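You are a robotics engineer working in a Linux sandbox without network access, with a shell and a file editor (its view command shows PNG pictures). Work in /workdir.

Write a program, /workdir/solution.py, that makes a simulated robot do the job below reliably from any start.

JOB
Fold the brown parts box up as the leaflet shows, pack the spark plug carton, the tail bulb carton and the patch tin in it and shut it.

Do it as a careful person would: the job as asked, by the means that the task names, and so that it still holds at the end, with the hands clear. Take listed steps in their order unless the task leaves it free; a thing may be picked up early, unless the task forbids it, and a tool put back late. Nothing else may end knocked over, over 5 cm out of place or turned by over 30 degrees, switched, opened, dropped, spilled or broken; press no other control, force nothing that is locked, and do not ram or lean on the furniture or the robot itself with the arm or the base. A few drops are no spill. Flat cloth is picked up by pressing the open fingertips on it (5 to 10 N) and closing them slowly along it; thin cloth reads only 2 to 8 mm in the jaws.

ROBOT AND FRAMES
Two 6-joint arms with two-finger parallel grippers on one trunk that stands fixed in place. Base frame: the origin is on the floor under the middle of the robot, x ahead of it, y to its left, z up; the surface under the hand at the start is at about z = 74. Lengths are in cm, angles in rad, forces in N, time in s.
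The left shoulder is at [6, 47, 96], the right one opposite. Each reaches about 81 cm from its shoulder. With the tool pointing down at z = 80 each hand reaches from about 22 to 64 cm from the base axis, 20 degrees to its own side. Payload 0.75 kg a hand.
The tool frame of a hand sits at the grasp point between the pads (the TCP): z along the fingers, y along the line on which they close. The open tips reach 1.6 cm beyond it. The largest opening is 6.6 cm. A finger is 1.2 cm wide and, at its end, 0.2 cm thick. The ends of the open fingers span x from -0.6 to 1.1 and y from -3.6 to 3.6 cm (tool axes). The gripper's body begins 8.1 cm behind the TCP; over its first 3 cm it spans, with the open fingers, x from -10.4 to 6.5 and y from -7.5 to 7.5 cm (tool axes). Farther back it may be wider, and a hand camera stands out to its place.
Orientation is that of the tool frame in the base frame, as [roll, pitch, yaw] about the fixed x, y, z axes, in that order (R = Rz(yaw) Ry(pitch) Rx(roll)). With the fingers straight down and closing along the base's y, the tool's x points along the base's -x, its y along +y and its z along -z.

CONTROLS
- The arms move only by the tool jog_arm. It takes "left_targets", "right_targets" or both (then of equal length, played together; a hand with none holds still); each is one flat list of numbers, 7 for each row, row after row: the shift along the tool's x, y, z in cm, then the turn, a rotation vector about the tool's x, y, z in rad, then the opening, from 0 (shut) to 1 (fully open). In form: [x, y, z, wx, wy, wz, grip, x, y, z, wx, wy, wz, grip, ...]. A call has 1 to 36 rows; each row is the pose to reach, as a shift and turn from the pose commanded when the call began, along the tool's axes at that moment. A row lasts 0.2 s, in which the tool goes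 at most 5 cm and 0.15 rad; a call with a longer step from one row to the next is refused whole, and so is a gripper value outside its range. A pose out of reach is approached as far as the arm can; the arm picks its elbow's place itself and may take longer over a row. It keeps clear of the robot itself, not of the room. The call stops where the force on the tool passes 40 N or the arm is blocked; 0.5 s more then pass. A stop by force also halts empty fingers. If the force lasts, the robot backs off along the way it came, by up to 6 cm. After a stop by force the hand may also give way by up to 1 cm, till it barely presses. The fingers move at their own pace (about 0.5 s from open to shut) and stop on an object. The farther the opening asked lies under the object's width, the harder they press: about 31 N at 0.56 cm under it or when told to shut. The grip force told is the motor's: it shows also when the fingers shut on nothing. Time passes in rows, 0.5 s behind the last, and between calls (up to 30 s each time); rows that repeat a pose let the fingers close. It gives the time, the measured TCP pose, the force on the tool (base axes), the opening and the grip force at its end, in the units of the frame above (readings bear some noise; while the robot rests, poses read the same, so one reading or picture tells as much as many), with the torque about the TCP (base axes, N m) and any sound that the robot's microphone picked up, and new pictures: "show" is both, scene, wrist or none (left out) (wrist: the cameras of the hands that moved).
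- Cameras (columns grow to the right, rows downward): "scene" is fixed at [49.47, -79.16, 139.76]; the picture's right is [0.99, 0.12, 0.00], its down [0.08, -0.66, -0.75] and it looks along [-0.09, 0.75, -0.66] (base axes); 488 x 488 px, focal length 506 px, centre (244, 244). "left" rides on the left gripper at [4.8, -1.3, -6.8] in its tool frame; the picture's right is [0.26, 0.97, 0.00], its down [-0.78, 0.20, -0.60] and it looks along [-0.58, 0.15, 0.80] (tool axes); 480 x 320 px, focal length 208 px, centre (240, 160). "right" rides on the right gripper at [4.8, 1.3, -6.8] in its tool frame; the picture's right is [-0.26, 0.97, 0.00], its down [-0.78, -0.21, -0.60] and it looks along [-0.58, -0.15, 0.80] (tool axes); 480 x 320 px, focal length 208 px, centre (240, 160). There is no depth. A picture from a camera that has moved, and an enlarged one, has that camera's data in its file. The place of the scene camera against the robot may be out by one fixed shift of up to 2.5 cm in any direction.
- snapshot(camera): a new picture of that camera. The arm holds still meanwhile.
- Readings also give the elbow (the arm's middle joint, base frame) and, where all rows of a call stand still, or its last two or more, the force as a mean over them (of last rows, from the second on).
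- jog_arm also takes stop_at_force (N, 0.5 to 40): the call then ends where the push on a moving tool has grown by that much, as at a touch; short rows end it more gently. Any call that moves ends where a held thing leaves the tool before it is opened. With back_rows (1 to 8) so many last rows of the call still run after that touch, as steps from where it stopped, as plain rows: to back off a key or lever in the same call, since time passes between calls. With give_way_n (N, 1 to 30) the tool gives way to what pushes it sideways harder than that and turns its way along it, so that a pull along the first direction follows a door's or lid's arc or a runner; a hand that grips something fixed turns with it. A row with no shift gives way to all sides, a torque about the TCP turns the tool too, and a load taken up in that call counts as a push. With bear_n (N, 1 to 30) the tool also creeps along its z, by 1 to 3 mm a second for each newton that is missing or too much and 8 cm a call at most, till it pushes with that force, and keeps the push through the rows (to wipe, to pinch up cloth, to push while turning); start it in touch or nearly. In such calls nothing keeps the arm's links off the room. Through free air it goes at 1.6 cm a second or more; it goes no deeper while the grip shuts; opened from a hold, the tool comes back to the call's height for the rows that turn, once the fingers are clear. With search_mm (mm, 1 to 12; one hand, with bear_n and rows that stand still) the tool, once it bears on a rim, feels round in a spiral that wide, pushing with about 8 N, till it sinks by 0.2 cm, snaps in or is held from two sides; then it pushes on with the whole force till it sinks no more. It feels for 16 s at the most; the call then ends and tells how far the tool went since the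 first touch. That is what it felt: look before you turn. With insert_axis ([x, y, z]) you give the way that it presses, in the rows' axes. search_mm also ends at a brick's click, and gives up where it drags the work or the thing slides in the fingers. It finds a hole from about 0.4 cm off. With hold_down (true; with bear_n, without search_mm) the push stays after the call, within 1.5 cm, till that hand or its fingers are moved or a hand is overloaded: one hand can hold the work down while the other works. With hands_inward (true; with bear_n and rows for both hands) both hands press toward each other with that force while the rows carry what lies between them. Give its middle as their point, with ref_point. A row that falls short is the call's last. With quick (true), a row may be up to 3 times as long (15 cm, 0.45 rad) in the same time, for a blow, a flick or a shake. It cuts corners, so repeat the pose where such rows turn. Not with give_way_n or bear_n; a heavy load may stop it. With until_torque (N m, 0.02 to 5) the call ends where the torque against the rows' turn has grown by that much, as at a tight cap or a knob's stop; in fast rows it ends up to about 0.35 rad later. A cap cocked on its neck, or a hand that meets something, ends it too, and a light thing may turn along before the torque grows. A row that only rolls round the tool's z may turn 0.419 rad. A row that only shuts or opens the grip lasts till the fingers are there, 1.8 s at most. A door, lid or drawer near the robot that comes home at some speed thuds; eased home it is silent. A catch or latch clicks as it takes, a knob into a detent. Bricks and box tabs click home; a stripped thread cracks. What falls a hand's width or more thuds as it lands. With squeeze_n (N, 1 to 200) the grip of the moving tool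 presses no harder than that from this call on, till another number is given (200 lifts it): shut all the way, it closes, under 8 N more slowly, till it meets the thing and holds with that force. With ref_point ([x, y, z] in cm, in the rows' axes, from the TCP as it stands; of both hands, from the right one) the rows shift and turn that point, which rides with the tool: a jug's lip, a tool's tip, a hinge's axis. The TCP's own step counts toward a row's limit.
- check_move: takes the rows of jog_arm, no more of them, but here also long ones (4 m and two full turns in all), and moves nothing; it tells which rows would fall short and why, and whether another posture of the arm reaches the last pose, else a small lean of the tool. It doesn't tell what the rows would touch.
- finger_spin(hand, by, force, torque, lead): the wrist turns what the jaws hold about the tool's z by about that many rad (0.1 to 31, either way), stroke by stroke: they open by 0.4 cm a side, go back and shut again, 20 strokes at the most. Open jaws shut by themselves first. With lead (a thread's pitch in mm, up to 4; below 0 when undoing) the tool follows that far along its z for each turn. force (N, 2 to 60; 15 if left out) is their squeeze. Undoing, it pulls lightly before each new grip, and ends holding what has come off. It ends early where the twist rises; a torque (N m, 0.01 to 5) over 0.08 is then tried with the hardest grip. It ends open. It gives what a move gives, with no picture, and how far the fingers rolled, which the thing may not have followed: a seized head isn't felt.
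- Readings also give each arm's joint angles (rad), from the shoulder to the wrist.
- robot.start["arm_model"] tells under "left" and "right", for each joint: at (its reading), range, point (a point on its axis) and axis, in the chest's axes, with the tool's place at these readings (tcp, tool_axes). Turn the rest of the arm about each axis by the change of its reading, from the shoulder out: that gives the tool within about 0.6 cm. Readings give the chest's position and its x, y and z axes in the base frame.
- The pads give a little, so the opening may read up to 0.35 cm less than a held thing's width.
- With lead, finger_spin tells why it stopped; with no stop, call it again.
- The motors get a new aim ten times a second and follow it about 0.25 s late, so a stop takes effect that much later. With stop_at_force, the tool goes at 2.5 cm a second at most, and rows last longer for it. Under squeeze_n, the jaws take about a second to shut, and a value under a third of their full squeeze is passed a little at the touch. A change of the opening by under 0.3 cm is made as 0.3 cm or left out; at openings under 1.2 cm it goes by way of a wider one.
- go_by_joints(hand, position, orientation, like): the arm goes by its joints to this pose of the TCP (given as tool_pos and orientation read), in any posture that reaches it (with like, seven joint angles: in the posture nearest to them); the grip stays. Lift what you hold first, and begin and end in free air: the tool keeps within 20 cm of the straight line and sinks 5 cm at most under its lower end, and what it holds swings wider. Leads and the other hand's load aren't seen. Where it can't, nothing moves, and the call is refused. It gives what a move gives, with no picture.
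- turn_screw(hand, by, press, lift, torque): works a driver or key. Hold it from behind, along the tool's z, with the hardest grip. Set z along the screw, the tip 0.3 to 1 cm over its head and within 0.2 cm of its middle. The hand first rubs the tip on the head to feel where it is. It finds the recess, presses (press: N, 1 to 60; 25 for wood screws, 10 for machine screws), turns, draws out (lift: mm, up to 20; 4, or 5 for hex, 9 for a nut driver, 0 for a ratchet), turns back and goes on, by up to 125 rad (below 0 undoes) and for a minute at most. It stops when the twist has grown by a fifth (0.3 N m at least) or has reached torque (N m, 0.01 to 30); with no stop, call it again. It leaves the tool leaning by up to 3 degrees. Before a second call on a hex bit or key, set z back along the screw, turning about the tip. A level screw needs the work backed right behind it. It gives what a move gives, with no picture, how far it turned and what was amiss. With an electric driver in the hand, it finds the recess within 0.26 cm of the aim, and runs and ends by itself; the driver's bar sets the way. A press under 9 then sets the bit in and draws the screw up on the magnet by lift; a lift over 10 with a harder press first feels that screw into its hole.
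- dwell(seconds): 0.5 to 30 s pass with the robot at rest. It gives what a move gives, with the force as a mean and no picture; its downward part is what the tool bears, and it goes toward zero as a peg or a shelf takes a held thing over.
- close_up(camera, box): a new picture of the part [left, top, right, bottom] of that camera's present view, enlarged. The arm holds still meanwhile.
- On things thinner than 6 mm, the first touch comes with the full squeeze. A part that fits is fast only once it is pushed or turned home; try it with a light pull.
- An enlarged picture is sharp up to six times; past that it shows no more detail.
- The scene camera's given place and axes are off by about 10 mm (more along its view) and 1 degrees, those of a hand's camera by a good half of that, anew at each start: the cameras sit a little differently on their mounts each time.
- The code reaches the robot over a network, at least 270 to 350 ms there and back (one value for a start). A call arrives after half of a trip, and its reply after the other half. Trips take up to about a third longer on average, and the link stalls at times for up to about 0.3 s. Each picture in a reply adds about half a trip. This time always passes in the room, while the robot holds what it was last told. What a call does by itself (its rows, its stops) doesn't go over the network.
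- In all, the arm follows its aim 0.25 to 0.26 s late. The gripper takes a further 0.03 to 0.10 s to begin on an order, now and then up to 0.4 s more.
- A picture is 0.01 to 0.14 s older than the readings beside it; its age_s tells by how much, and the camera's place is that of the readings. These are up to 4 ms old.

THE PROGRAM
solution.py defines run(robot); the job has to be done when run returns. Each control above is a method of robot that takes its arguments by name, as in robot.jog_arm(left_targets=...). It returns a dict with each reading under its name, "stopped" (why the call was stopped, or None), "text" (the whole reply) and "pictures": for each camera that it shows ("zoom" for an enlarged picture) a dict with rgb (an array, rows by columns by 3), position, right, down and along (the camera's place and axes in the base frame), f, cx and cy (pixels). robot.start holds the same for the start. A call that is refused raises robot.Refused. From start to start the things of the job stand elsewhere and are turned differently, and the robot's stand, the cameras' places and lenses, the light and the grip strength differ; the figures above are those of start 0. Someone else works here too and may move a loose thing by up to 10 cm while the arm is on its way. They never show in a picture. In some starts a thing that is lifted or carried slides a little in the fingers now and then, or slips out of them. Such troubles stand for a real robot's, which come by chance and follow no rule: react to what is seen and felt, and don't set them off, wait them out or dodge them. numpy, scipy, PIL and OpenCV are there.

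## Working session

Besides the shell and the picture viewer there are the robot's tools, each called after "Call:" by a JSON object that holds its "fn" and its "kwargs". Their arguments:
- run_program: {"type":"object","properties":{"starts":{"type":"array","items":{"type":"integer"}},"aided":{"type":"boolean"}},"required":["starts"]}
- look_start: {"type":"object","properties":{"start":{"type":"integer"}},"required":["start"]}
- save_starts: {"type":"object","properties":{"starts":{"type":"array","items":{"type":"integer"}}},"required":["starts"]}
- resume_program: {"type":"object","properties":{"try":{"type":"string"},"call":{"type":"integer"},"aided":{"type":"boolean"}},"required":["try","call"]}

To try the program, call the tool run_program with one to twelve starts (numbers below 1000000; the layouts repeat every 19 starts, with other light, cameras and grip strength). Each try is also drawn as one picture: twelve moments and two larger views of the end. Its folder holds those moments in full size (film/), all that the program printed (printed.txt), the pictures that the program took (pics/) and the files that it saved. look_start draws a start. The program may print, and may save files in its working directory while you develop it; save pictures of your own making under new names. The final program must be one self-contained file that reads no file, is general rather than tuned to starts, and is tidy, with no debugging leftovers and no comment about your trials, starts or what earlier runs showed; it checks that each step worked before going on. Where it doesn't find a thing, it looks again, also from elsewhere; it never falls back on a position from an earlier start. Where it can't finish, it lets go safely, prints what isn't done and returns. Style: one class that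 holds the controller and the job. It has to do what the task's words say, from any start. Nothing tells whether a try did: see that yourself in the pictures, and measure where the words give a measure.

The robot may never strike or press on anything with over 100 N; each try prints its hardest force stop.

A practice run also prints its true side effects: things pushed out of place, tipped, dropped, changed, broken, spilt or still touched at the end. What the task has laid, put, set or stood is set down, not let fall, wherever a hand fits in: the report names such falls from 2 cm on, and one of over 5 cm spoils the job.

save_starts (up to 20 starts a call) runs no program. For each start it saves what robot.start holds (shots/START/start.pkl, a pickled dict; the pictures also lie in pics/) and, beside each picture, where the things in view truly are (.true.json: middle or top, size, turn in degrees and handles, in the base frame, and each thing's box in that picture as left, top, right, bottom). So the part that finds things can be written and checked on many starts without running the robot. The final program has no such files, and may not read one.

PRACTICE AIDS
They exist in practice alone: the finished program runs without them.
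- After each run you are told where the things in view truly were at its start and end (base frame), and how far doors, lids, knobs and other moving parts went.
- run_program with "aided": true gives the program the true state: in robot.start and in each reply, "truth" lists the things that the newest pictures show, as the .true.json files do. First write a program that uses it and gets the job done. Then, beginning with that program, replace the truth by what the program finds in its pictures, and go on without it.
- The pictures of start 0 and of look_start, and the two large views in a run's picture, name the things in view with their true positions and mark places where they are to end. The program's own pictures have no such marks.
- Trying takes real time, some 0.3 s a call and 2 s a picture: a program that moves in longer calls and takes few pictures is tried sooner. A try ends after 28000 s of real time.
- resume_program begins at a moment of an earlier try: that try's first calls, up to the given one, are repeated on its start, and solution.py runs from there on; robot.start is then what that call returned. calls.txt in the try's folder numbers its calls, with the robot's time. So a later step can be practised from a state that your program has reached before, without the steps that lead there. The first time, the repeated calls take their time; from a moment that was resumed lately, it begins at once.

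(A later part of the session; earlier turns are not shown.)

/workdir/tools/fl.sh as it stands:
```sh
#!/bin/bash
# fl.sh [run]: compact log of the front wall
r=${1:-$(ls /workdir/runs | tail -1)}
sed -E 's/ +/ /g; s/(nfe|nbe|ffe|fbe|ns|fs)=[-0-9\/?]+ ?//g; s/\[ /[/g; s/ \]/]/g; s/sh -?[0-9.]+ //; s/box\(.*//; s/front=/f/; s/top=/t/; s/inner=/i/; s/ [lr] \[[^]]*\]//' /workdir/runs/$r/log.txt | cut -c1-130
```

Call:
{"fn": "resume_program", "kwargs": {"try": "116_start800", "call": 538, "aided": true}}

```text
start 800: the program ran to its end; ended at 1310 s after 21 calls; force stops 0; side effects: none; picture: runs/117_start800/film.png
truly, at the start (base frame, cm): brown parts box middle [46.4, 1.6, 74.1], turned 13.0 degrees; spark plug carton middle [28.2, 33.7, 75.2], turned 90.0 degrees; brown parts box inside top [46.3, 1.7, 74.3], turned 13.0 degrees; tail bulb carton middle [45.5, 43.5, 75.3], turned -152.0 degrees; patch tin middle [27.2, -21.5, 75.0], turned 177.0 degrees; brown parts box left front ear middle [36.8, -11.2, 74.1], turned to -0.0 degrees (shut 90.0, open 0.0); brown parts box left side middle [34.5, -1.2, 74.1], turned to 0.0 degrees (shut 90.0, open 0.0); brown parts box lid flap middle [39.8, 30.0, 74.1], turned to 0.0 degrees (shut 90.0, open 0.0); brown parts box front wall middle [48.7, -8.4, 74.1], turned to -0.0 degrees (shut 90.0, open 0.0); brown parts box lid middle [41.9, 21.0, 74.1], turned to 0.0 degrees (shut 90.0, open 0.0); brown parts box wall top middle [49.4, -11.2, 74.1], turned to -0.0 degrees (shut 90.0, open 0.0); brown parts box right lid wing middle [52.7, 23.8, 74.1], turned to 0.0 degrees (shut 90.0, open 0.0); brown parts box inner wall middle [50.0, -14.0, 74.1], turned to -0.0 degrees (shut 90.0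, open 0.0); brown parts box left back ear middle [32.2, 8.7, 74.1], turned to 0.0 degrees (shut 90.0, open 0.0); brown parts box left lid wing middle [30.9, 18.7, 74.1], turned to 0.0 degrees (shut 90.0, open 0.0); brown parts box back wall middle [44.1, 11.5, 74.1], turned to -0.0 degrees (shut 90.0, open 0.0)
truly, at the end (base frame, cm): brown parts box middle [37.4, 1.6, 74.2], turned -1.0 degrees; spark plug carton middle [55.3, 46.6, 75.2], turned 180.0 degrees; brown parts box inside top [37.4, 1.7, 74.3], turned -1.0 degrees; tail bulb carton middle [45.5, 43.5, 75.3], turned -152.0 degrees; patch tin middle [44.1, -47.2, 75.0], turned -180.0 degrees; brown parts box inner wall middle [37.2, -6.9, 79.6], turned to 78.2 degrees (shut 90.0, open 0.0); brown parts box wall top middle [37.2, -9.3, 78.5], turned to 32.2 degrees (shut 90.0, open 0.0); brown parts box front wall middle [37.2, -7.7, 76.2], turned to 52.2 degrees (shut 90.0, open 0.0); brown parts box right front ear middle [44.0, -6.0, 76.8], turned to 87.8 degrees (shut 90.0, open 0.0); brown parts box left front ear middle [30.3, -5.7, 76.9], turned to 88.2 degrees (shut 90.0, open 0.0); brown parts box right side middle [47.1, 1.3, 76.7], turned to 88.7 degrees (shut 90.0, open 0.0); brown parts box left side middle [27.6, 1.8, 76.7], turned to 86.2 degrees (shut 90.0, open 0.0); brown parts box right back ear middle [44.4, 8.9, 76.8], turned to 87.2 degrees (shut 90.0, open 0.0); brown parts box left back ear middle [30.6, 9.2, 76.9], turned to 87.5 degrees (shut 90.0, open 0.0); brown parts box back wall middle [37.6, 11.8, 74.2], turned to 0.0 degrees (shut 90.0, open 0.0); brown parts box lid flap middle [38.1, 30.7, 74.2], turned to 0.8 degrees (shut 90.0, open 0.0)
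truly, parts that move: brown parts box left front ear turns from 90 (shut) to 0 (open) degrees: -0 at the start, -0 to 90 on the way, 88.2 at the end; brown parts box left side turns from 90 (shut) to 0 (open) degrees: 0 at the start, 0 to 89.8 on the way, 86.2 at the end; brown parts box lid flap turns from 90 (shut) to 0 (open) degrees: 0 at the start, 0 to 0.8 on the way, 0.8 at the end; brown parts box front wall turns from 90 (shut) to 0 (open) degrees: -0 at the start, -0 to 90.6 on the way, 52.2 at the end; brown parts box lid turns from 90 (shut) to 0 (open) degrees: 0 at the start, -0.8 to 0.3 on the way, -0.2 at the end; brown parts box wall top turns from 90 (shut) to 0 (open) degrees: -0 at the start, -0 to 59.6 on the way, 32.2 at the end; brown parts box right lid wing turns from 90 (shut) to 0 (open) degrees: 0 at the start, 0 to 0 on the way, 0 at the end; brown parts box inner wall turns from 90 (shut) to 0 (open) degrees: -0 at the start, -0 to 129.9 on the way, 78.2 at the end
```

```bash
cd /workdir; cp sol_113.py solution.py; tools/fl.sh
```

```text
539 in [-2.5 6.09] out [0.41 3.99] w 3.59 F [0 -1 -2] f81 t16 i83 
540 in [-2.69 4.73] out [0.3 3.16] w 3.38 F [1 -1 1] f82 t21 i101 
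541 STOPPED stopped in row 3 (right hand): the held thing left the tool; the comma [[-1.2, 1.6, 5.5], [0.5, -0.5, 0.3]]
542 in [-2.53 3.4] out [0.22 2.35] w 2.94 F [-2 2 4] f87 t24 i117 
546 in [-2.02 2.55] out [0.38 2.07] w 2.45 F [1 -1 2] f89 t26 i126 
547 in [-1.47 1.93] out [0.36 1.75] w 1.84 F [1 0 6] f90 t32 i130 
548 in [-1.16 1.78] out [0.28 1.77] w 1.44 F [4 -3 7] f90 t42 i127 
549 in [-1. 0.94] out [0.31 0.94] w 1.31 F [4 -4 12] f91 t48 i125 
550 in [-1.69 0.84] out [0.27 0.83] w 1.96 F [2 -2 0] f90 t37 i128 
551 in [-0.73 0.51] out [0.09 0.51] w 0.82 F [-3 3 -2] f91 t56 i123 back=-2 
552 in [-0.61 0.6] out [0.2 0.53] w 0.82 F [-3 3 -2] f90 t58 i121 back=-2 
553 in [-0.42 0.4] out [0.43 0.47] w 0.86 F [2 -3 7] f90 t59 i121 
554 in [-0.6 0.45] out [0.22 0.37] w 0.82 F [-2 3 -3] f90 t59 i121 back=-2 
555 in [-0.53 0.44] out [0.32 0.53] w 0.86 F [1 -4 7] f90 t59 i120 
556 in [-0.57 0.67] out [0.25 0.57] w 0.82 F [-3 4 -2] f90 t59 i120 
557 in [-0.44 0.42] out [0.42 0.52] w 0.87 F [2 -4 7] f90 t60 i120 
558 in [-0.51 0.53] out [0.31 0.54] w 0.82 F [-2 2 -2] f90 t59 i120 
559 in [-3.02 11.8] out [3.5 10.81] w 6.59 F [-2 2 -1] f52 t32 i78 
559 clicks 0
```

```bash
cd /workdir && ls && cmp solution.py sol_113.py && echo same && wc -l src/*.py solution.py && cat tools/mk.sh
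```

```text
__pycache__
dev
pics
runs
shots
sol_107.py
sol_113.py
solution.py
src
src_105
src_107
src_113
src_before_anchor
start0
tools
same
   225 src/a_head.py
   241 src/b_sight.py
   223 src/c_motion.py
    54 src/d_vision.py
   103 src/e_setup.py
   169 src/f_look.py
   168 src/g_hand.py
   373 src/h_job.py
  1556 solution.py
  3112 total
#!/bin/bash
# mk.sh [experiment]: build solution.py from src/, with the practice harness if an experiment is named
cd /workdir; cat src/*.py > solution.py
if [ -n "$1" ]; then cat dev/h.py dev/$1.py >> solution.py; fi
python3 -c "import ast;ast.parse(open('solution.py').read())"
```

```bash
cd /workdir && cat src/h_job.py
```

```text
    # ------------------------------------------------------------------------------------ folding the tray

    def fold_sides(self):
        for hand, sign, pose, tilt in 2 * (("near", 1, vec(45, 7, 180), 15), ("far", -1, vec(38.5, 11, 180), 5)):
            plane = self.crease_plane(self.front_arm, f"{hand} side", (SIDE * sign, -3), 90 - 90 * sign, 90, tilt, WALL)
            splayed = [{f"{hand} {end} ear": angle for end in ("front", "back")} for angle in (0, -10, -22)]
            if self.folds[plane.name] < 82.5:
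                self.crease(plane, pose, 86, 149, splayed)

    def fold_ear(self, arm, hand, end):
        """Turns an ear in about its upright crease, beyond square. Tells whether it stayed in the fingers."""
        name, across, along = f"{hand} {end} ear", (1 if hand == "near" else -1), (1 if end == "back" else -1)
        lean = 3 / np.tan(rad(self.folds[f"{hand} side"]))

        def outward(angle):
            return vec(-across * np.sin(rad(angle)), along * np.cos(rad(angle)), 0)

        sense = np.sign(self.box_rot() @ outward(80) @ (self.from_box(9 * across, 7 * along, 0) - arm.shoulder))

        def way(angle, width=0, up=3.2, aside=0):
            rot = tool_rot(self.pose[2] + bearing(sense * outward(max(angle, -15))))
            return self.way(arm, vec(across * (SIDE + .1 + aside), along * 7.3, up) + 3.6 * outward(angle), rot, width)

        self.travel(arm, way(self.folds[name], OPEN, 8, lean), 8)
        if self.look(arm, name) > 4:
            raise Miss("the box has moved")
        start = self.folds[name]
        self.move(arm, way(start, 3.5, 7, lean), rest=2)
        self.settle(arm)
        self.move(arm, way(start, 3.5, 3, lean))
        self.move(arm, way(start, 0, 3, lean), rest=2, squeeze_n=12)
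        if not self.pinching(arm):
            self.let_go(arm, 3.5, 6)
            return False
        self.move(arm, *(way(angle) for angle in np.linspace(start + 15, 152, 10)), turn=.14, rest=22)
        held = self.pinching(arm)
        self.move(arm, *(way(angle) for angle in np.linspace(137, 95, 4)), turn=.14)
        self.move(arm, way(95, 3), way(95, 3), way(95, 3, 9))
        self.folds[name] = 88 if held else 45
        return held

    def fold_ears(self):
        for arm, end, held in ((self.front_arm, "front", 20), (self.lid_arm, "back", -15)):
            holder = self.other(arm)
            self.drag(MIDDLE_STATION)
            self.hold(holder, 0, held, self.leaning(holder, [self.from_box(0, held, 0)]), toe=HEEL)
            for hand in ("near", "far"):
                if (hand, end) not in self.ears_in and not any(self.fold_ear(arm, hand, end) for _ in range(4)):
                    raise Miss(f"the {hand} {end} ear slips")
                self.ears_in.add((hand, end))
            self.lift_off(holder)
        self.park(self.lid_arm)

    def raise_front(self, plane):
        """Gets a fingertip under the lifted edge of the front and pushes the whole front upright once."""
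        arc = [(*polar(9.2, angle) + (0, .15), -45, 3.5) for angle in (*range(10, 91, 10), 97, 97, 97, 80, 65, 50, 38)]
        self.work(plane, OUTER, (12.5, 2, -45, 3.5))
        self.settle(plane.arm)
        self.work(plane, OUTER, (11.8, .5, -42, 3.5), (9.7, .5, -42, 3.5), step=.7)
        self.work(plane, OUTER, *arc, (13, 4, -48, 3.5), step=1.2)

    def toes(self, plane, *rows, **options):
        """Leads the inner and the outer toe through pairs of places, each pair with its press and push, if any."""
        self.work(plane, INNER, *((*inner, bearing(vec(*outer) - inner), norm(vec(*outer) - inner), *forces)
                                  for inner, outer, *forces in rows), **options)

    def roll_over(self, plane):
        """Stands the front wall up against the outer finger while the inner one folds the inner wall over the ears.
        It presses close to the wall's top on the way, so that the outer of the two creases there bends fully."""
        if self.folds["top"] + self.folds["inner"] < 60:
            arc = [(polar(9, angle), polar(9, angle) + (3.7, -4.1)) for angle in (37, 50, 60, 70, 80, 90, 100)]
            arc += [((-2.85, 8.1), (.6, 4.1))]
        else:
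            arc = [((6, 8.9), (10.1, 4)), ((2.9, 8.9), (7, 4)), ((-.1, 8), (4, 3.1)), ((-2.6, 7.6), (.7, 3.6))]
        self.toes(plane, arc[0])
        self.settle(plane.arm)
        self.toes(plane, *arc[1:], step=1, squeeze_n=30)
        self.toes(plane, ((-3.5, 6.75), (.4, 3.9)), ((-3.4, 5.9), (.3, 3.9)), ((-2.7, 6), (.3, 4.15), 3, 1),
                  ((-1.9, 6), (.2, 4.5), 6, 3), ((-1.9, 5.2), (.25, 3.75), 14, 1.5), ((-1.9, 4.5), (.2, 3.1), 17, 1.5),
                  step=.4, turn=.07, rest=5)
        self.toes(plane, ((-3.5, 3.4), (.4, 2.4), 4), step=.5, turn=.07)
        self.let_go(self.lid_arm, 0, 11)
        self.park(self.lid_arm)
        self.toes(plane, ((-4.1, 2.7), (.4, 2.3)), ((-3.5, 1.6), (.4, 1.5)), ((-2.5, .9), (.4, .9)), step=.7, turn=.07)

    def seat_tabs(self, plane):
        """Pinches the doubled wall and rocks it until both tabs click into the floor."""
        self.work(plane, MIDDLE, (-.7, .8, 0, 2), rest=3, squeeze_n=200)
        self.work(plane, MIDDLE, (-.33, .85, 0, 1, 0, 0, 0), rest=3)
        for rock in range(5, 11):
            if self.clicks < 2 and (rock < 8 or self.opening(plane.arm) > 1.05):
                for roll, press in ((-rock, 0), (rock, 8)):
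                    self.work(plane, MIDDLE, (-.33, .85, roll, 1, press, 0, 0), rest=2)
        self.work(plane, MIDDLE, (-.33, .9, 0, 1, 0, 0, 0))
        self.toes(plane, ((-2.5, .9), (.4, .9)), ((-4.3, 2), (.8, 2)), ((-5, 6), (1.5, 5)), ((-3, 12), (3.5, 11)),
                  step=1)

    def press_wall(self):
        """Presses down on the doubled wall until both tabs have clicked."""
        for x, y in ((3, -6.9), (-3, -6.9), (0, -7.2), (0, -6.6)):
            if self.clicks < 2:
                self.hold(self.front_arm, x, y, tool_rot(self.pose[2] + 90, 10), 26, z=RIM_HEIGHT)
                self.lift_off(self.front_arm, 3)

    def fold_front(self):
        """Stands the front wall up, rolls the inner wall over the ears and locks its tabs in the floor."""
        arm, holder = self.arms
        edge = self.crease_plane(arm, "inner", (0, -13.3), -90, 180, 8, 5.05)
        plane = self.crease_plane(arm, "front", (-.4, -FRONT), -90, 180, 2)
        guesses = [{"front": front, "top": top, "inner": inner}
                   for front, top, inner in ((90, 80, 100), (55, 55, 35), (52, 40, 65), (85, 75, 45))]
        for _ in range(6):
            self.look(arm, guesses=[{}, *guesses])
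            if self.folds["front"] > 80 and self.folds["top"] + self.folds["inner"] > 150:
                self.press_wall()
                if self.clicks >= 2:
                    self.folds.update(front=90, top=90, inner=90)
                    self.locked = True
                    return
                continue
            if self.folds["front"] < 25:
                self.crease(edge, MIDDLE_STATION, 11, 41, top=40, squeeze=4)
            self.drag(MIDDLE_STATION)
            self.travel(arm, self.in_plane(plane, OUTER, 13, 8, -25, 5), 12 if self.folds["front"] > 25 else 8)
            self.hold(holder, 0, 1, tool_rot(self.pose[2] + 180, 5, 30), 12)
            if self.folds["front"] < 25:
                self.raise_front(plane)
            self.look(arm, "front")
            if self.folds["front"] < 25:
                self.withdraw()
                continue
            self.roll_over(plane)
            self.seat_tabs(plane)
            self.folds.update(guesses[0])
        raise Miss("the front wall does not lock")

    def fold_lid_flaps(self):
        arm = self.lid_arm
        for name, sign, tilt in (("near wing", 1, 4), ("far wing", -1, -4)):
            plane = self.crease_plane(arm, name, (9.2 * sign, 21.5), 90 - 90 * sign, -90, tilt, 4.27)
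            self.crease(plane, LID_STATION, 91, 160)
        self.crease(self.crease_plane(arm, "flap", (0, 27.05), 90, 180, 3, 4.4), LID_STATION, 44, 92)

    def look_at_lid(self, sought, guesses=({},), behind=38):
        """Looks at the back wall and the lid from behind the box, where their angles show best."""
        arm = self.lid_arm
        way = self.way(arm, (7, behind, 8), tool_rot(self.pose[2] - 105, 25), OPEN)
        self.travel(arm, way._replace(pos=vec(max(way.pos[0], 28), *way.pos[1:])))
        return self.look(arm, sought, guesses)

    def behind_lid(self, plane, back, lid, out=.35, press=0, push=0):
        """The way that sets the shut fingers against the lid's outside, nearer to its crease as it comes over."""
        along = np.interp(back + lid, (90, 112), (12.5, 4))
        return self.in_plane(plane, MIDDLE, *on_lid(back, lid, along, out=out), -45, 0, press, push)

    def lift_lid(self, plane):
        """Lifts the lid by its flap, so that a finger finds room under it afterwards."""
        arm, (back, lid, flap) = plane.arm, (self.folds[name] for name in ("back", "lid", "flap"))

        def row(back, flap, down=2.9, width=0):
            return *on_lid(back, lid, LID, flap, down), back + lid + flap - 90, width

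        self.travel(arm, self.in_plane(plane, MIDDLE, *row(back, flap, 6.5, 3)))
        self.settle(arm)
        self.work(plane, MIDDLE, row(back, flap, 2.9, 3), step=1)
        self.work(plane, MIDDLE, row(back, flap), rest=2, squeeze_n=20)
        if self.pinching(arm):
            rows = [row(angle, np.interp(angle, (0, 30), (flap, 40))) for angle in (10, 20, 30, 45, 62)]
            self.work(plane, MIDDLE, *rows, step=1.5, rest=3)
            self.work(plane, MIDDLE, row(45, 45), row(30, flap), step=1.5)
        self.let_go(arm, 3, 5)

    def raise_back(self):
        """Bends the back wall upright once, so that it stays part of the way up."""
        holder, arm = self.arms
        plane = self.crease_plane(arm, "lid", (0, 0), 90, 180, 3)
        self.drag(SHUT_STATION)
        self.hold(holder, 1.2, -4.3, tool_rot(self.pose[2] + 180, 8, -8), 13)
        for _ in range(6):
            if self.look_at_lid("back") > 3:
                raise Miss("the box has moved")
            back, lid = self.folds["back"], self.folds["lid"]
            if back > 26:
                self.lift_off(holder, 9)
                return
            if back + lid < 10:
                self.lift_lid(plane)
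                continue
            edge = on_lid(back, lid)
            self.travel(arm, self.in_plane(plane, MIDDLE, edge[0] + 8, edge[1] + 2, -40, 0))
            self.work(plane, MIDDLE, (edge[0] + 4, edge[1] - 2.2, -45, 0), (*on_lid(back, lid, 12.5, out=1.6), -45, 0),
                      step=1.5)
            self.move(arm, *(self.behind_lid(plane, angle, 0) for angle in np.linspace(back + 5, 90, 9)),
                      step=1.5, rest=4)
            self.move(arm, *(self.behind_lid(plane, angle, 0) for angle in (80, 70, 60, 50, 40, 30)),
                      self.in_plane(plane, MIDDLE, 31, 8, -45, 0), step=1.5)
            self.folds.update(back=34, lid=2)
        raise Miss("the back wall does not come up")

    # ----------------------------------------------------------------------------------------------- packing

    def is_packed(self, name):
        """Whether a thing lies in the box, clear of where the lid's flaps come down. If so, its outline is noted."""
        place = self.places[name]
        if name not in self.packed and place is not None:
            outline = self.to_box(vec(*place[:2], TABLE))[:2], THINGS[name].size[:2], place[2] - self.pose[2]
            if (abs(cv2.boxPoints(outline) - (0, .7)) < (8.7, 6.9)).all():
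                self.packed[name] = outline
        return name in self.packed

    def free_slot(self, name):
        """The place in the box, nearest to the one meant for a thing, that has room for it and for the fingers."""
        thing = THINGS[name]
        spare = vec(7.6, 6.2) - thing.size[1::-1] / 2
        spots = [spare * (x, y) + (0, .5) for x in np.linspace(-1, 1, 25) for y in np.linspace(-1, 1, 5)]
        for spot in sorted(spots, key=lambda spot: norm(spot - (thing.slot, SLOT_Y))):
            outline = spot, thing.size[:2] + (1.2, 2.4), 90
            if not any(cv2.rotatedRectangleIntersection(outline, other)[0] for other in self.packed.values()):
                return *self.from_box(*spot, 0)[:2], BOARD, self.pose[2] + 90
        raise Miss(f"there is no room for the {name}")

    def pack(self):
        self.locate(*THINGS)
        for name in sorted(THINGS, key=lambda name: self.places[name][1]):
            for _ in range(6):
                self.locate(name)
                if self.is_packed(name):
                    break
                self.drag(MIDDLE_STATION + (0, 4 * np.sign(self.places[name][1]), 0))
                goals = [self.free_slot(name)]
                plan = self.plan_carry(name, goals, 0)
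                if plan is None:
                    self.put_aside(name)
                elif self.carry(name, goals, into_box=True):
                    seen = self.spot(name, self.hand_view(plan.arm), BOARD)
                    self.places[name] = self.places[name] if seen is None else seen
            else:
                raise Miss(f"the {name} could not be packed")

    # ---------------------------------------------------------------------------------------------- shutting

    def lower_lid(self, plane):
        """Brings the back wall upright and the lid more than half way down, and keeps it there."""
        arm, holder = plane.arm, self.front_arm
        self.hold(holder, 0, -7.3, tool_rot(self.pose[2] + 90, 45), 12, HEEL, RIM_HEIGHT, 6)
        back, lid = self.folds["back"], self.folds["lid"]
        low = np.clip(lid + 20, 54, 62)
        if lid < 15:
            ways = [self.behind_lid(plane, back, lid, 2.5),
                    *(self.behind_lid(plane, angle, lid) for angle in np.linspace(back + 5, 90, 6)),
                    *(self.behind_lid(plane, 90, angle, .3, *polar(3, 90 - angle))
                      for angle in np.linspace(lid + 8, low, 7))]
        else:
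            ways = [self.in_plane(plane, MIDDLE, *row) for row in (
                (*on_lid(back, 0, -.8, out=2), -45, 0),
                *((*on_lid(angle, 0, -.8, out=.35), -45, 0, 0, push)
                  for push, angle in enumerate(np.linspace(back, 90, 4))),
                (*on_lid(90, lid / 2, 0, out=.35), -45, 0, 1, 3),
                *((*on_lid(90, angle, along, out=.3), -45, 0, *polar(3, 90 - angle))
                  for angle, along in zip(np.linspace(lid + 5, low, 4), (1, 2, 3, 4))))]
        self.travel(arm, ways[0]._replace(pos=ways[0].pos + 10 * self.box_rot()[:, 1] + 2 * UP))
        self.move(arm, ways[0])
        self.settle(arm)
        self.move(arm, *ways[1:], step=1.2, rest=3)
        self.move(holder, Way(force=np.zeros(3)), *(self.way(holder, (0, y, z), holder.aim.rot, toe=HEEL)
                                                     for y, z in ((-11, 9), (-14, 14))))
        self.folds.update(back=90, lid=low)

    def back_box(self, plane):
        """Takes the hand off the lid and plants its fingers on the table behind the box."""
        self.work(plane, MIDDLE, (5, 12, -45, 0), (12, 8, -12, 0), (12, 1, -12, 0))
        self.settle(plane.arm)
        self.work(plane, MIDDLE, (8.9, .8, -12, 0), step=1)
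        self.settle(plane.arm)
        self.work(plane, MIDDLE, (8.9, .2, -12, 0), (8.9, .2, -12, 0, 15), step=.5, rest=2)

    def tuck(self, plane):
        """Takes the lid over with a fingertip on its flap, which leads the flap in behind the front wall.
        The other fingertip then presses the lid down."""
        arm = self.front_arm
        front = self.crease_plane(arm, "flap", (0, 0), -90, 180)

        def on_flap(lid, flap, out=.2):
            return on_lid(90, lid, LID, flap, 2.65, out) * (-1, 1)

        def lead(path, push):
            for lid, flap, more in path:
                self.work(front, OUTER, (*on_flap(lid, flap), -40, 4.2, 1, push + more), step=.5)
                push = np.clip(push + more + 1.5 * (self.toe_at(front, OUTER) - on_flap(lid, flap))[0], 0, 7)
            return push

        self.work(front, OUTER, (13, 17, -40, 4.2))
        self.look(arm, "lid")
        lid, flap = self.folds["lid"] + self.folds["back"] - 90, self.folds["flap"]
        if lid < 28:
            raise Miss("the lid has not come over")
        self.work(front, OUTER, (*on_flap(lid, flap, 3), -40, 4.2))
        self.settle(arm)
        self.work(front, OUTER, (*on_flap(lid + 2, flap + 12), -40, 4.2, .5), step=.7, rest=2)
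        self.back_box(plane)
        push = lead([(max(60, lid + 2), max(71, flap + 14), 1), (max(63, lid + 3), max(82, flap + 18), .5)], 0)
        moved = self.look(arm, guesses=[{"back": 90, "lid": max(63, lid + 3), "flap": 82}, *SPRUNG])
        if moved < 1.5 and self.folds["back"] > 80:
            push = lead([(66, 90, .6), (67.3, 99, .6), (68.8, 107, .5), (70.5, 111, .3)], push)
            self.work(front, OUTER, (5.75, 7, -22, 4.26, 1, push), (6, 6.45, -20, 4.37, 1, .8 * push),
                      (7.3, 6.3, -12, 5, 1), (8.3, 6.3, 0, 5.3, 1), (8.3, 6.3, 9, 5.35, 2), step=.5, turn=.06, rest=3)
        self.move(plane.arm, Way(force=np.zeros(3)))
        self.work(plane, MIDDLE, (12, 2, -12, 0), (20, 12, -12, 0))
        self.work(front, OUTER, (9, 9, -10, 5), (12, 15, -25, 5))

    def press_lid(self):
        """Presses the lid's front edge down level with the rim."""
        arm = self.front_arm
        front = self.crease_plane(arm, "lid", (0, 0), -90, 180)
        self.travel(arm, self.in_plane(front, MIDDLE, 5, 10.5, -10, 0))
        self.settle(arm)
        self.work(front, MIDDLE, (5, 7, -10, 0, 1), (5, RIM_HEIGHT + .2, -10, 0, 2), step=.5, rest=3)
        self.work(front, MIDDLE, (5, 8, -10, 0), (9, 14, -10, OPEN))

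    def shut(self):
        plane = self.crease_plane(self.lid_arm, "lid", (0, 0), 90, 180, 3)
        guesses = [{}, {"back": 30, "lid": 0, "flap": 52}, *SPRUNG,
                   *({"back": 88, "lid": lid, "flap": 90} for lid in (80, 92))]
        for _ in range(10):
            self.park(self.front_arm)
            self.look_at_lid("back", guesses)
            if self.folds["back"] + self.folds["lid"] > 155:
                self.look_at_lid("lid", guesses, behind=20)
                self.park(self.lid_arm)
                if self.folds["back"] > 83 and self.folds["back"] + self.folds["lid"] > 177:
                    return
            if self.folds["back"] + self.folds["lid"] > 155:
                self.press_lid()
                continue
            if self.folds["back"] + self.folds["lid"] < 105:
                self.drag(SHUT_STATION)
            if self.folds["back"] < 20:
                self.raise_back()
            self.lower_lid(plane)
            self.tuck(plane)
        raise Miss("the lid does not stay shut")

    # --------------------------------------------------------------------------------------------- the job

    def attempt(self, step):
        """Does a step, beginning it anew after a mishap. Returns what is still amiss, if anything."""
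        for again in range(6):
            try:
                if again:
                    with suppress(Miss):
                        self.look()
                return step()
            except (Miss, self.robot.Refused) as mishap:
                trouble = str(mishap)
                self.withdraw()
        return trouble

    def run(self):
        steps = {"finding the box": self.calibrate, "clearing room": self.clear_table, "the sides": self.fold_sides,
                 "the ears": self.fold_ears, "the front wall": self.fold_front, "the lid's flaps": self.fold_lid_flaps,
                 "the back wall": self.raise_back, "packing": self.pack, "shutting": self.shut}
        for index, step in enumerate(steps.values()):
            trouble = self.attempt(step)
            if trouble:
                print(f"Stopped because {trouble}. Not done: {', '.join(list(steps)[index:])}.")
                return
        for arm in self.arms:
            self.park(arm, 12)
        print("The box is folded, packed and shut.")


def run(robot):
    BoxJob(robot).run()
```

```bash
cd /workdir && cat src/a_head.py src/c_motion.py
```

```text
"""Folds the parts box as its leaflet shows, packs three things in it and shuts it.

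Lengths are in cm and forces in N; angles are in degrees, except joint angles and rotation vectors.
The work frame is the base frame, mirrored in y where needed so that the lid lies towards -y.
The box frame has its origin on the table under the middle of the floor, Y towards the lid, X across.
"""
import re
from collections import namedtuple
from contextlib import suppress
from types import SimpleNamespace as Record

import cv2
import numpy as np
from scipy.spatial.distance import cdist
from scipy.spatial.transform import Rotation

rad, deg, norm = np.radians, np.degrees, np.linalg.norm


def vec(*values):
    return np.array(values, float)


def rotation(vector):
    return cv2.Rodrigues(np.asarray(vector, float))[0]


def turn_between(start, end):
    """The rotation vector from one orientation to another, in the axes of the first."""
    return Rotation.from_matrix(start.T @ end).as_rotvec()


def about_y(angle):
    c, s = np.cos(angle), np.sin(angle)
    return np.array([[c, 0, s], [0, 1, 0], [-s, 0, c]])


def about_z(angle):
    c, s = np.cos(angle), np.sin(angle)
    return np.array([[c, -s, 0], [s, c, 0], [0, 0, 1]])


def polar(length, angle):
    return length * vec(np.cos(rad(angle)), np.sin(rad(angle)))


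def bearing(vector):
    return deg(np.arctan2(vector[1], vector[0]))


def wrapped(angle, period=360):
    return (angle + period / 2) % period - period / 2


UP = vec(0, 0, 1)
TABLE = 74.0
TABLE_FRICTION = .35

# ---------------------------------------------------------------------------------------------- the arms

UPPER_ARM, FOREARM, HAND = vec(5.95, 0, 30), 30.0, 19.97
JOINT_LOW, JOINT_HIGH = vec(-3.05, -1.81, .035, -3.05, -1.83, -3.05), vec(3.05, 1.22, 3.1, 3.05, 2.2, 3.05)
JOINT_STIFFNESS = vec(43, 215, 215, 78, 37, 10.4)            # N m / rad
JOINT_SAG = vec(0, 2.6, 2.0, 5, 3, 0) / 1000                 # rad per N m of the arm's own weight
JOINT_DRAG = vec(1.3, 1, 3, 1.5, 3, 1) / 1000                # rad of lag from friction ...
JOINT_DRAG_LOADED = vec(0, 1.65, 1, 0, 0, 0) / 1000          # ... and its growth per N m of load
OPEN = 6.6
TIP = vec(.35, 0, 1.65)                                      # the end of the shut fingers, in tool axes
HEEL = vec(.85, 0, 1.65)                                     # their lowest corner while the tool leans forwards
INNER, MIDDLE, OUTER = -1, 0, 1
RESTS = (22, 46, 92, 0), (19, 33, 94, -48), (20, 52, 91, 20), (27, 46, 112, 0)     # x, y, z and heading of the left TCP

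Way = namedtuple("Way", "pos rot width force", defaults=(None,) * 4)


def links(shoulder, q):
    """The TCP's place and orientation, and the point and axis of each joint."""
    waist = about_z(q[0])
    upper = waist @ about_y(q[1])
    fore = upper @ about_y(q[2])
    rolled = fore @ about_z(q[3])
    tool = rolled @ about_y(q[4]) @ about_z(q[5])
    elbow = shoulder + upper @ UPPER_ARM
    wrist = elbow + fore[:, 2] * FOREARM
    return Record(pos=wrist + tool[:, 2] * HAND, rot=tool, elbow=elbow, wrist=wrist,
                  crook=shoulder + upper[:, 2] * UPPER_ARM[2],
                  points=np.array([shoulder, shoulder, elbow, wrist, wrist, wrist]),
                  axes=np.array([UP, waist[:, 1], waist[:, 1], fore[:, 2], rolled[:, 1], tool[:, 2]]))


def posture(shoulder, pos, rot):
    """The joint angles for a pose of the TCP, or None where it is out of reach."""
    wrist = pos - rot[:, 2] * HAND - shoulder
    upper, crook = norm(UPPER_ARM), np.arctan2(UPPER_ARM[0], UPPER_ARM[2])
    cosine = (wrist @ wrist - upper ** 2 - FOREARM ** 2) / (2 * upper * FOREARM)
    if abs(cosine) > 1:
        return None
    bend = np.arccos(cosine)
    waist = np.arctan2(wrist[1], wrist[0])
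    lean = np.arctan2(norm(wrist[:2]), wrist[2]) - np.arctan2(FOREARM * np.sin(bend), upper + FOREARM * cosine)
    hand = (about_z(waist) @ about_y(lean + bend)).T @ rot
    q = vec(waist, lean - crook, bend + crook, np.arctan2(hand[1, 2], hand[0, 2]),
            np.arccos(np.clip(hand[2, 2], -1, 1)), np.arctan2(hand[2, 1], -hand[2, 0]))
    return q if ((JOINT_LOW < q) & (q < JOINT_HIGH)).all() else None


def at_ease(shoulder, pos, rot):
    """Whether the arm takes a pose with its elbow and its wrist well bent and its wrist not wound up."""
    q = posture(shoulder, pos, rot)
    return q is not None and q[2] > .85 and q[1] < 1.1 and .3 < q[4] < 2 and abs(q[3]) < 1.2 and abs(q[5]) < 2


def own_weight(arm):
    """The torque (N m) that the weight of the arm, given by its links, puts on each joint."""
    masses = ((.48, arm.elbow, 2), (.85, (arm.elbow + arm.wrist) / 2, 3), (.95, arm.wrist + 8 * arm.rot[:, 2], 5))
    return sum(-.0981 * kg * np.cross(arm.axes, place - arm.points)[:, 2] * (np.arange(6) < carriers)
               for kg, place, carriers in masses)


def body(arm, opening):
    """Spheres that cover an arm, given by its links."""
    tool = [((0, 0, -20), (0, 0, -11), 4), ((0, -7, -9.5), (0, 7, -9.5), 2.2), ((-8, 0, -11), (3, 0, -11), 2.5),
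            ((-8, 0, -11), (-9, 0, -12), 4), ((5, 0, -8), (4, 0, -10), 1.8),
            *(((.3, side * opening / 2, 1), (0, side * (opening / 2 + 1.5), -8), 1.2) for side in (1, -1))]
    bars = [(arm.points[0] - 12 * UP, arm.points[0], 7), (arm.points[0], arm.crook, 4), (arm.crook, arm.elbow, 4.5),
            (arm.elbow, arm.wrist, 4), *((arm.pos + arm.rot @ a, arm.pos + arm.rot @ b, r) for a, b, r in tool)]
    return np.array([(*point, radius) for start, end, radius in bars
                     for point in np.linspace(start, end, int(1.5 * norm(end - start) / radius) + 2)])


def tool_rot(heading, tilt=0, roll=0):
    """The tool pointing down, leaning by tilt towards the heading, with its jaws across that heading.
    The roll raises the finger on the left of the heading."""
    return (about_z(rad(heading)) @ rotation([rad(roll), 0, 0]) @ about_y(-rad(tilt)) @ np.diag([-1., 1, -1]))


# ----------------------------------------------------------------------------------------------- the box

BOARD = .3
WALL = 5.1                                                   # from crease to crease
LID = 14.3
FRONT = 7.65                                                 # from the middle to the front and back creases
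SIDE = 9.65
RIM_HEIGHT = 5.45
SET = .62                                                    # the part of a bend that a crease keeps
MIDDLE_STATION, LID_STATION, SHUT_STATION = vec(37, 0, 180), vec(43, -2, 180), vec(41, 0, 180)     # poses of the box

# the folds of a lid that has been let go half way down
SPRUNG = [{"back": back, "lid": lid, "flap": 52} for back, lid in ((50, 35), (58, 44), (72, 52))]

Panel = namedtuple("Panel", "parent hinge outward outline")


def blank_panels():
    """The flat blank: each panel with its parent, its crease and its outline, anticlockwise."""
    def whole(*half):
        return [*half, *((-x, y) for x, y in half[::-1])]

    panels = {
        "floor": (None, (0, 0), (0, 1), whole((9.65, -7.65), (9.65, 7.65))),
        "front": ("floor", (0, -7.65), (0, -1), whole((9.72, -12.85), (9.72, -7.65))),
        "top": ("front", (0, -12.78), (0, -1), whole((9.33, -13.44), (9.33, -12.78))),
        "inner": ("top", (0, -13.44), (0, -1), whole((8.98, -18.35), (9.3, -13.44))),
        "back": ("floor", (0, 7.65), (0, 1), whole((9.62, 7.65), (9.62, 12.75))),
        "lid": ("back", (0, 12.75), (0, 1), whole((9.23, 12.75), (9.23, 27.1))),
        "flap": ("lid", (0, 27.05), (0, 1), whole((8.72, 27.05), (7.57, 31.45))),
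    }
    halves = {
        "side": ("floor", (9.65, 0), (1, 0), [(9.65, -7.3), (14.72, -7.3), (14.72, 7.3), (9.65, 7.3)]),
        "front ear": ("side", (0, -7.3), (0, -1),
                      [(9.95, -13.25), (13.5, -13.25), (14.5, -11.25), (14.5, -7.3), (9.95, -7.3)]),
        "back ear": ("side", (0, 7.3), (0, 1), [(9.95, 7.3), (14.5, 7.3), (14.5, 11.25), (13.5, 13.25), (9.95, 13.25)]),
        "wing": ("lid", (9.2, 0), (1, 0), [(9.2, 13.35), (10.6, 13.85), (11.8, 14.95), (12.7, 16.5), (13.47, 18.2),
                                           (13.47, 24.8), (9.2, 26.4)]),
        "tab": ("inner", (0, -18.35), (0, -1), [(3.75, -18.68), (6.8, -18.68), (7, -18.35), (3.58, -18.35)]),
    }
    for hand, sign in (("near", 1), ("far", -1)):
        for name, (parent, hinge, outward, outline) in halves.items():
            panels[f"{hand} {name}"] = (f"{hand} side" if parent == "side" else parent, vec(*hinge) * (sign, 1),
                                        vec(*outward) * (sign, 1), (np.array(outline) * (sign, 1))[::sign])
    return {name: Panel(parent, vec(*hinge, BOARD / 2), vec(*outward, 0), np.array(outline, float))
            for name, (parent, hinge, outward, outline) in panels.items()}


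PANELS = blank_panels()


def panel_frames(pose, folds):
    """Where each panel's flat coordinates lie in the work frame, as rotations and shifts."""
    frames = {None: (about_z(rad(pose[2])), vec(pose[0], pose[1], TABLE))}
    for name, panel in PANELS.items():
        rot, shift = frames[panel.parent]
        fold = rotation(vec(panel.outward[1], -panel.outward[0], 0) * rad(folds[name]))
        frames[name] = (rot @ fold, shift + rot @ (panel.hinge - fold @ panel.hinge))
    return tuple(np.array([frames[name][part] for name in PANELS]) for part in (0, 1))


def rim_samples(spacing=.6):
    """Points along the rim of both faces of each panel: panel index, point, outward direction, rim direction."""
    samples = []
    for index, panel in enumerate(PANELS.values()):
        for start, end in zip(panel.outline, np.roll(panel.outline, -1, 0)):
            length = norm(end - start)
            along = (end - start) / length
            for distance in np.linspace(.35, length - .35, int(length / spacing)) if length > 1.2 else ():
                samples += [(index, vec(*(start + along * distance), face), vec(along[1], -along[0], 0), vec(*along, 0))
                            for face in (0, BOARD)]
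    return Record(**dict(zip(("panel", "point", "outward", "along"), map(np.array, zip(*samples)))))


RIM = rim_samples()


def carried(way, start, end):
    """Where a way comes to if it rides with the box from one pose to another."""
    turn = about_z(rad(end[2] - start[2]))
    return Way(vec(*end[:2], 0) + turn @ (way.pos - vec(*start[:2], 0)), turn @ way.rot)


def on_lid(back, lid, along=LID, flap=0, down=0, out=0):
    """(Y, z) of a point that lies along the lid, down the flap, and out from the panel's middle plane."""
    last = back + lid + (flap if down else 0)
    crease = vec(FRONT, BOARD / 2) + polar(WALL, back)
    return crease + polar(along, back + lid) + polar(down, last) + polar(out, last - 90)

class BoxJob:
    """Drives the two arms through the job."""

    def __init__(self, robot):
        self.robot, self.reply = robot, robot.start
        self.clicks, self.rest = 0, 0
        self.scene_error = np.zeros(6)
        self.scene_picture = robot.start["pictures"]["scene"]
        self.gains = {name: GREY / table_colour(picture) for name, picture in robot.start["pictures"].items()}
        self.pose, self.folds = vec(43, 5, 180), dict.fromkeys(PANELS, 0.0)
        self.places, self.packed, self.ears_in, self.locked = {}, {}, set(), False
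        self.take_arms(mirrored=False)

    # ------------------------------------------------------------------------------------------ readings

    def take_arms(self, mirrored):
        """Assigns the arm on the side of the box's front wall and the arm on the side of its lid."""
        self.mirror = vec(1, -1 if mirrored else 1, 1)
        self.arms = self.front_arm, self.lid_arm = [
            Record(name=name, side=side, shoulder=vec(6, 47 * side, 96), offsets=np.zeros(6), eye=np.zeros(6),
                   trim=np.zeros(6), heading=np.zeros(6), toe=TIP, width=OPEN)
            for name, side in zip(("right", "left") if mirrored else ("left", "right"), (1, -1))]
        for arm in self.arms:
            arm.rests = self.rest_ways(arm)
            self.resync(arm)
            self.aim_at_rest(arm)

    def call(self, control, **arguments):
        reply = getattr(self.robot, control)(**arguments)
        if "left_joint angles" in reply:
            self.reply = reply
        self.clicks += sum(line.count("click") for line in reply["text"].splitlines() if "heard" in line)
        return reply

    def joints(self, arm):
        """The joint angles as read."""
        angles = vec(*self.reply[arm.name + "_joint angles"])[[0, 1, 3, 4, 5, 6]]
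        return angles * (vec(-1, 1, 1, -1, 1, -1) if arm.side > 0 else 1)

    def measured(self, arm):
        return links(arm.shoulder, self.joints(arm) + arm.offsets)

    def opening(self, arm):
        return self.reply[arm.name + "_width"]

    def other(self, arm):
        return self.lid_arm if arm is self.front_arm else self.front_arm

    def box_rot(self):
        return about_z(rad(self.pose[2]))

    def from_box(self, *point):
        return vec(*self.pose[:2], TABLE) + self.box_rot() @ point

    def to_box(self, point):
        return (point - vec(*self.pose[:2], TABLE)) @ self.box_rot()

    # -------------------------------------------------------------------------------------------- motion

    def resync(self, arm):
        """Reckons the pose that the arm was last told from the one it rests in and from what bears it up."""
        q = self.joints(arm)
        now = links(arm.shoulder, q)
        borne = np.cross(now.axes, now.pos - now.points)[:, 2] * self.reply[arm.name + "_force"][2] / 100
        told = links(arm.shoulder, q - JOINT_SAG * own_weight(now) - borne / JOINT_STIFFNESS)
        arm.told, arm.adrift = Way(*shifted((told.pos, told.rot), arm.trim), arm.width), True

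    def anchor(self, arm):
        """Tells the arm, in free air, its aim as an absolute pose, so that later shifts count from a known one."""
        trim, arm.trim = arm.trim, np.zeros(6)
        told = self.command(arm, posture(arm.shoulder, arm.aim.pos, arm.aim.rot), np.zeros(3), arm.width)
        angles = Rotation.from_matrix(told.rot * np.outer(self.mirror, self.mirror)).as_euler("xyz")
        try:
            reply = self.call("go_by_joints", hand=arm.name, position=(told.pos * self.mirror).tolist(),
                              orientation=angles.tolist(), like=self.reply[arm.name + "_joint angles"])
        except self.robot.Refused:
            arm.trim = trim
            return
        arm.told, arm.adrift = told, False
        if reply["stopped"]:
            self.resync(arm)

    def aim_at_rest(self, arm):
        now = self.measured(arm)
        arm.aim, arm.last = Way(now.pos, now.rot, arm.width, np.zeros(3)), self.joints(arm) + arm.offsets

    def command(self, arm, q, force, width):
        """The pose to tell so that the soft arm comes to the posture q and pushes with the force."""
        now = links(arm.shoulder, q)
        weight = own_weight(now)
        push = np.cross(now.axes, now.pos + now.rot @ arm.toe - now.points) @ force / 100
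        q = q + push / JOINT_STIFFNESS
        arm.heading, arm.last = np.clip(arm.heading + (q - arm.last) / .002, -1, 1), q
        drag = arm.heading * (JOINT_DRAG + JOINT_DRAG_LOADED * abs(weight - push))
        told = links(arm.shoulder, q - arm.offsets + drag - JOINT_SAG * weight)
        return Way(*shifted((told.pos, told.rot), arm.trim), width)

    def rows(self, arm, ways, step, turn):
        """Commands that lead through the ways, in steps of at most step (cm) and turn (rad)."""
        start, path = arm.aim, []
        for way in ways:
            end = Way(*(old if new is None else new for old, new in zip(start, way)))
            spin = turn_between(start.rot, end.rot)
            count = max(norm(end.pos - start.pos) / step, norm(spin) / turn, norm(end.force - start.force) / 4)
            for part in np.linspace(0, 1, max(1, int(np.ceil(count))) + 1)[1:]:
                q = posture(arm.shoulder, start.pos + (end.pos - start.pos) * part, start.rot @ rotation(spin * part))
                if q is None:
                    raise Miss("a place is out of reach")
                path.append((q, start.force + (end.force - start.force) * part, end.width))
            start = end
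        arm.aim = start
        return [self.command(arm, *point) for point in path]

    def send(self, plans, rest=1, **options):
        """Plays the commands of one or both arms, given as pairs of arm and rows."""
        arms = [arm for arm, _ in plans]
        queue = [[rows[min(index, len(rows) - 1)] for _, rows in plans]
                 for index in range(max(len(rows) for _, rows in plans) + rest)]
        while queue:
            path, last = [], [arm.told for arm in arms]
            while queue and len(path) < 36:
                spins = [turn_between(old.rot, new.rot) for old, new in zip(last, queue[0])]
                parts = int(max(max(norm(new.pos - old.pos) / 4.5, norm(spin) / .145)
                                for old, new, spin in zip(last, queue[0], spins))) + 1
                last = queue.pop(0) if parts == 1 else [
                    Way(old.pos + (new.pos - old.pos) / parts, old.rot @ rotation(spin / parts), old.width)
                    for old, new, spin in zip(last, queue[0], spins)]
                path.append(last)
            for arm, rows in zip(arms, zip(*path)):
                options[arm.name + "_targets"] = [float(value) for row in rows for value in (
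                    *((row.pos - arm.told.pos) @ arm.told.rot * self.mirror),
                    *(turn_between(arm.told.rot, row.rot) * self.mirror * self.mirror[1]),
                    np.clip(row.width / OPEN, 0, 1))]
                arm.told, arm.width = rows[-1], rows[-1].width
            reply = self.call("jog_arm", **options)
            stopped = reply["stopped"]
            halted = [arm for arm in self.arms if arm.name + " hand out of reach" in reply["text"]
                      or stopped and (arm.name + "_targets" in options or arm.name + " hand" in stopped)]
            for arm in halted:
                self.resync(arm)
            if stopped and "held thing" in stopped:
                queue[:0] = path[int(re.search(r"row (\d+)", stopped).group(1)) - 1:]
            elif stopped:
                for arm in halted:
                    self.aim_at_rest(arm)
                raise Miss("the hand was stopped")

    def move(self, arm, *ways, step=2.5, turn=.11, **options):
        self.send([(arm, self.rows(arm, ways, step, turn))], **options)

    def move_both(self, ways, step=2.5, turn=.11, **options):
        self.send([(arm, self.rows(arm, own, step, turn)) for arm, own in zip(self.arms, ways)], **options)

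    def settle(self, arm):
        """Trims away what the arm, in free air, still lacks of its aim."""
        for _ in range(2):
            now = self.measured(arm)
            error = np.r_[arm.aim.pos - now.pos, now.rot @ turn_between(now.rot, arm.aim.rot)]
            if norm(error[:3]) < .15 and norm(error[3:]) < .012:
                return
            arm.trim += error * vec(.75, .75, .75, .5, .5, .5)
            q = posture(arm.shoulder, arm.aim.pos, arm.aim.rot)
            arm.last = q - .75 * (q - self.joints(arm) - arm.offsets)
            self.send([(arm, [self.command(arm, q, np.zeros(3), arm.width)])])

    def swing(self, arm, way, height):
        """Ways that rise to a height over the table, swing by the joints clear of the box, and sink to the goal."""
        rim = placed(panel_frames(self.pose, self.folds), RIM.panel, RIM.point)

        def raised(pos, level):
            slope = rim[:, 2] + 3.2 - 1.2 * (norm(rim[:, :2] - pos[:2], axis=1) - 7).clip(0)
            return vec(*pos[:2], max(pos[2], level, slope.max() + TIP[2]))

        ends = [Way(raised(end.pos, TABLE + height + TIP[2]), end.rot) for end in (arm.aim, way)]
        first, last = (posture(arm.shoulder, end.pos, end.rot) for end in ends)
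        if first is None or last is None:
            raise Miss("a place is out of reach")
        fine = [links(arm.shoulder, q) for q in np.linspace(first, last, 61)]
        fine = [Way(raised(now.pos, TABLE + height + TIP[2]), now.rot, way.width) for now in fine]
        effort = np.cumsum([0] + [max(norm(b.pos - a.pos) / 3.2, norm(turn_between(a.rot, b.rot)) / .12)
                                  for a, b in zip(fine, fine[1:])])
        picks = np.searchsorted(effort, np.linspace(0, effort[-1], int(effort[-1]) + 2)[1:-1])
        return [Way(force=np.zeros(3)), ends[0], *(fine[pick] for pick in picks), ends[1], way]

    def travel(self, arm, way, height=9.0):
        ways = self.swing(arm, way, height)
        if arm.adrift:
            self.move(arm, *ways[:2])
            self.anchor(arm)
        self.move(arm, *ways, step=4, turn=.14)

    def rest_ways(self, arm):
        """The poses in which an arm may rest, first those that hide least of the box from the scene camera."""
        eye = self.mirror * self.scene_picture["position"]
        lines = np.array([(x, y, TABLE) for x in range(28, 58, 3) for y in range(-30, 25, 3)]) - eye
        lines /= norm(lines, axis=1)[:, None]

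        def hidden(way):
            spheres = body(links(arm.shoulder, posture(arm.shoulder, way.pos, way.rot)), OPEN)
            return (norm(np.cross(lines[:, None], spheres[:, :3] - eye), axis=2) < spheres[:, 3]).any(1).mean().round(2)

        ways = [Way(vec(x, y * arm.side, z), tool_rot(heading * arm.side, 7), OPEN) for x, y, z, heading in RESTS]
        return sorted(ways, key=hidden)

    def park(self, arm, height=9.0):
        if norm(arm.aim.pos - arm.rests[self.rest].pos) > 1:
            self.travel(arm, arm.rests[self.rest], height)

    def way(self, arm, point, rot, width=None, force=(0, 0, 0), toe=TIP):
        """The way that brings a point of the tool to a point of the box frame, pushing with a force in its axes."""
        arm.toe = toe
        return Way(self.from_box(*point) - rot @ toe, rot, width, self.box_rot() @ force)

    def leaning(self, arm, points, heading=None):
        """The most upright orientation, leaning away from the shoulder, in which the arm reaches points with ease."""
        away = bearing(np.mean(points, 0) - arm.shoulder)
        heading = away if heading is None else heading
        for lean in range(8, 50, 4):
            rot = tool_rot(heading, *polar(lean, away - heading))
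            if all(at_ease(arm.shoulder, point - rot @ TIP, rot) for point in points):
                return rot
        raise Miss("a place is out of reach")
```

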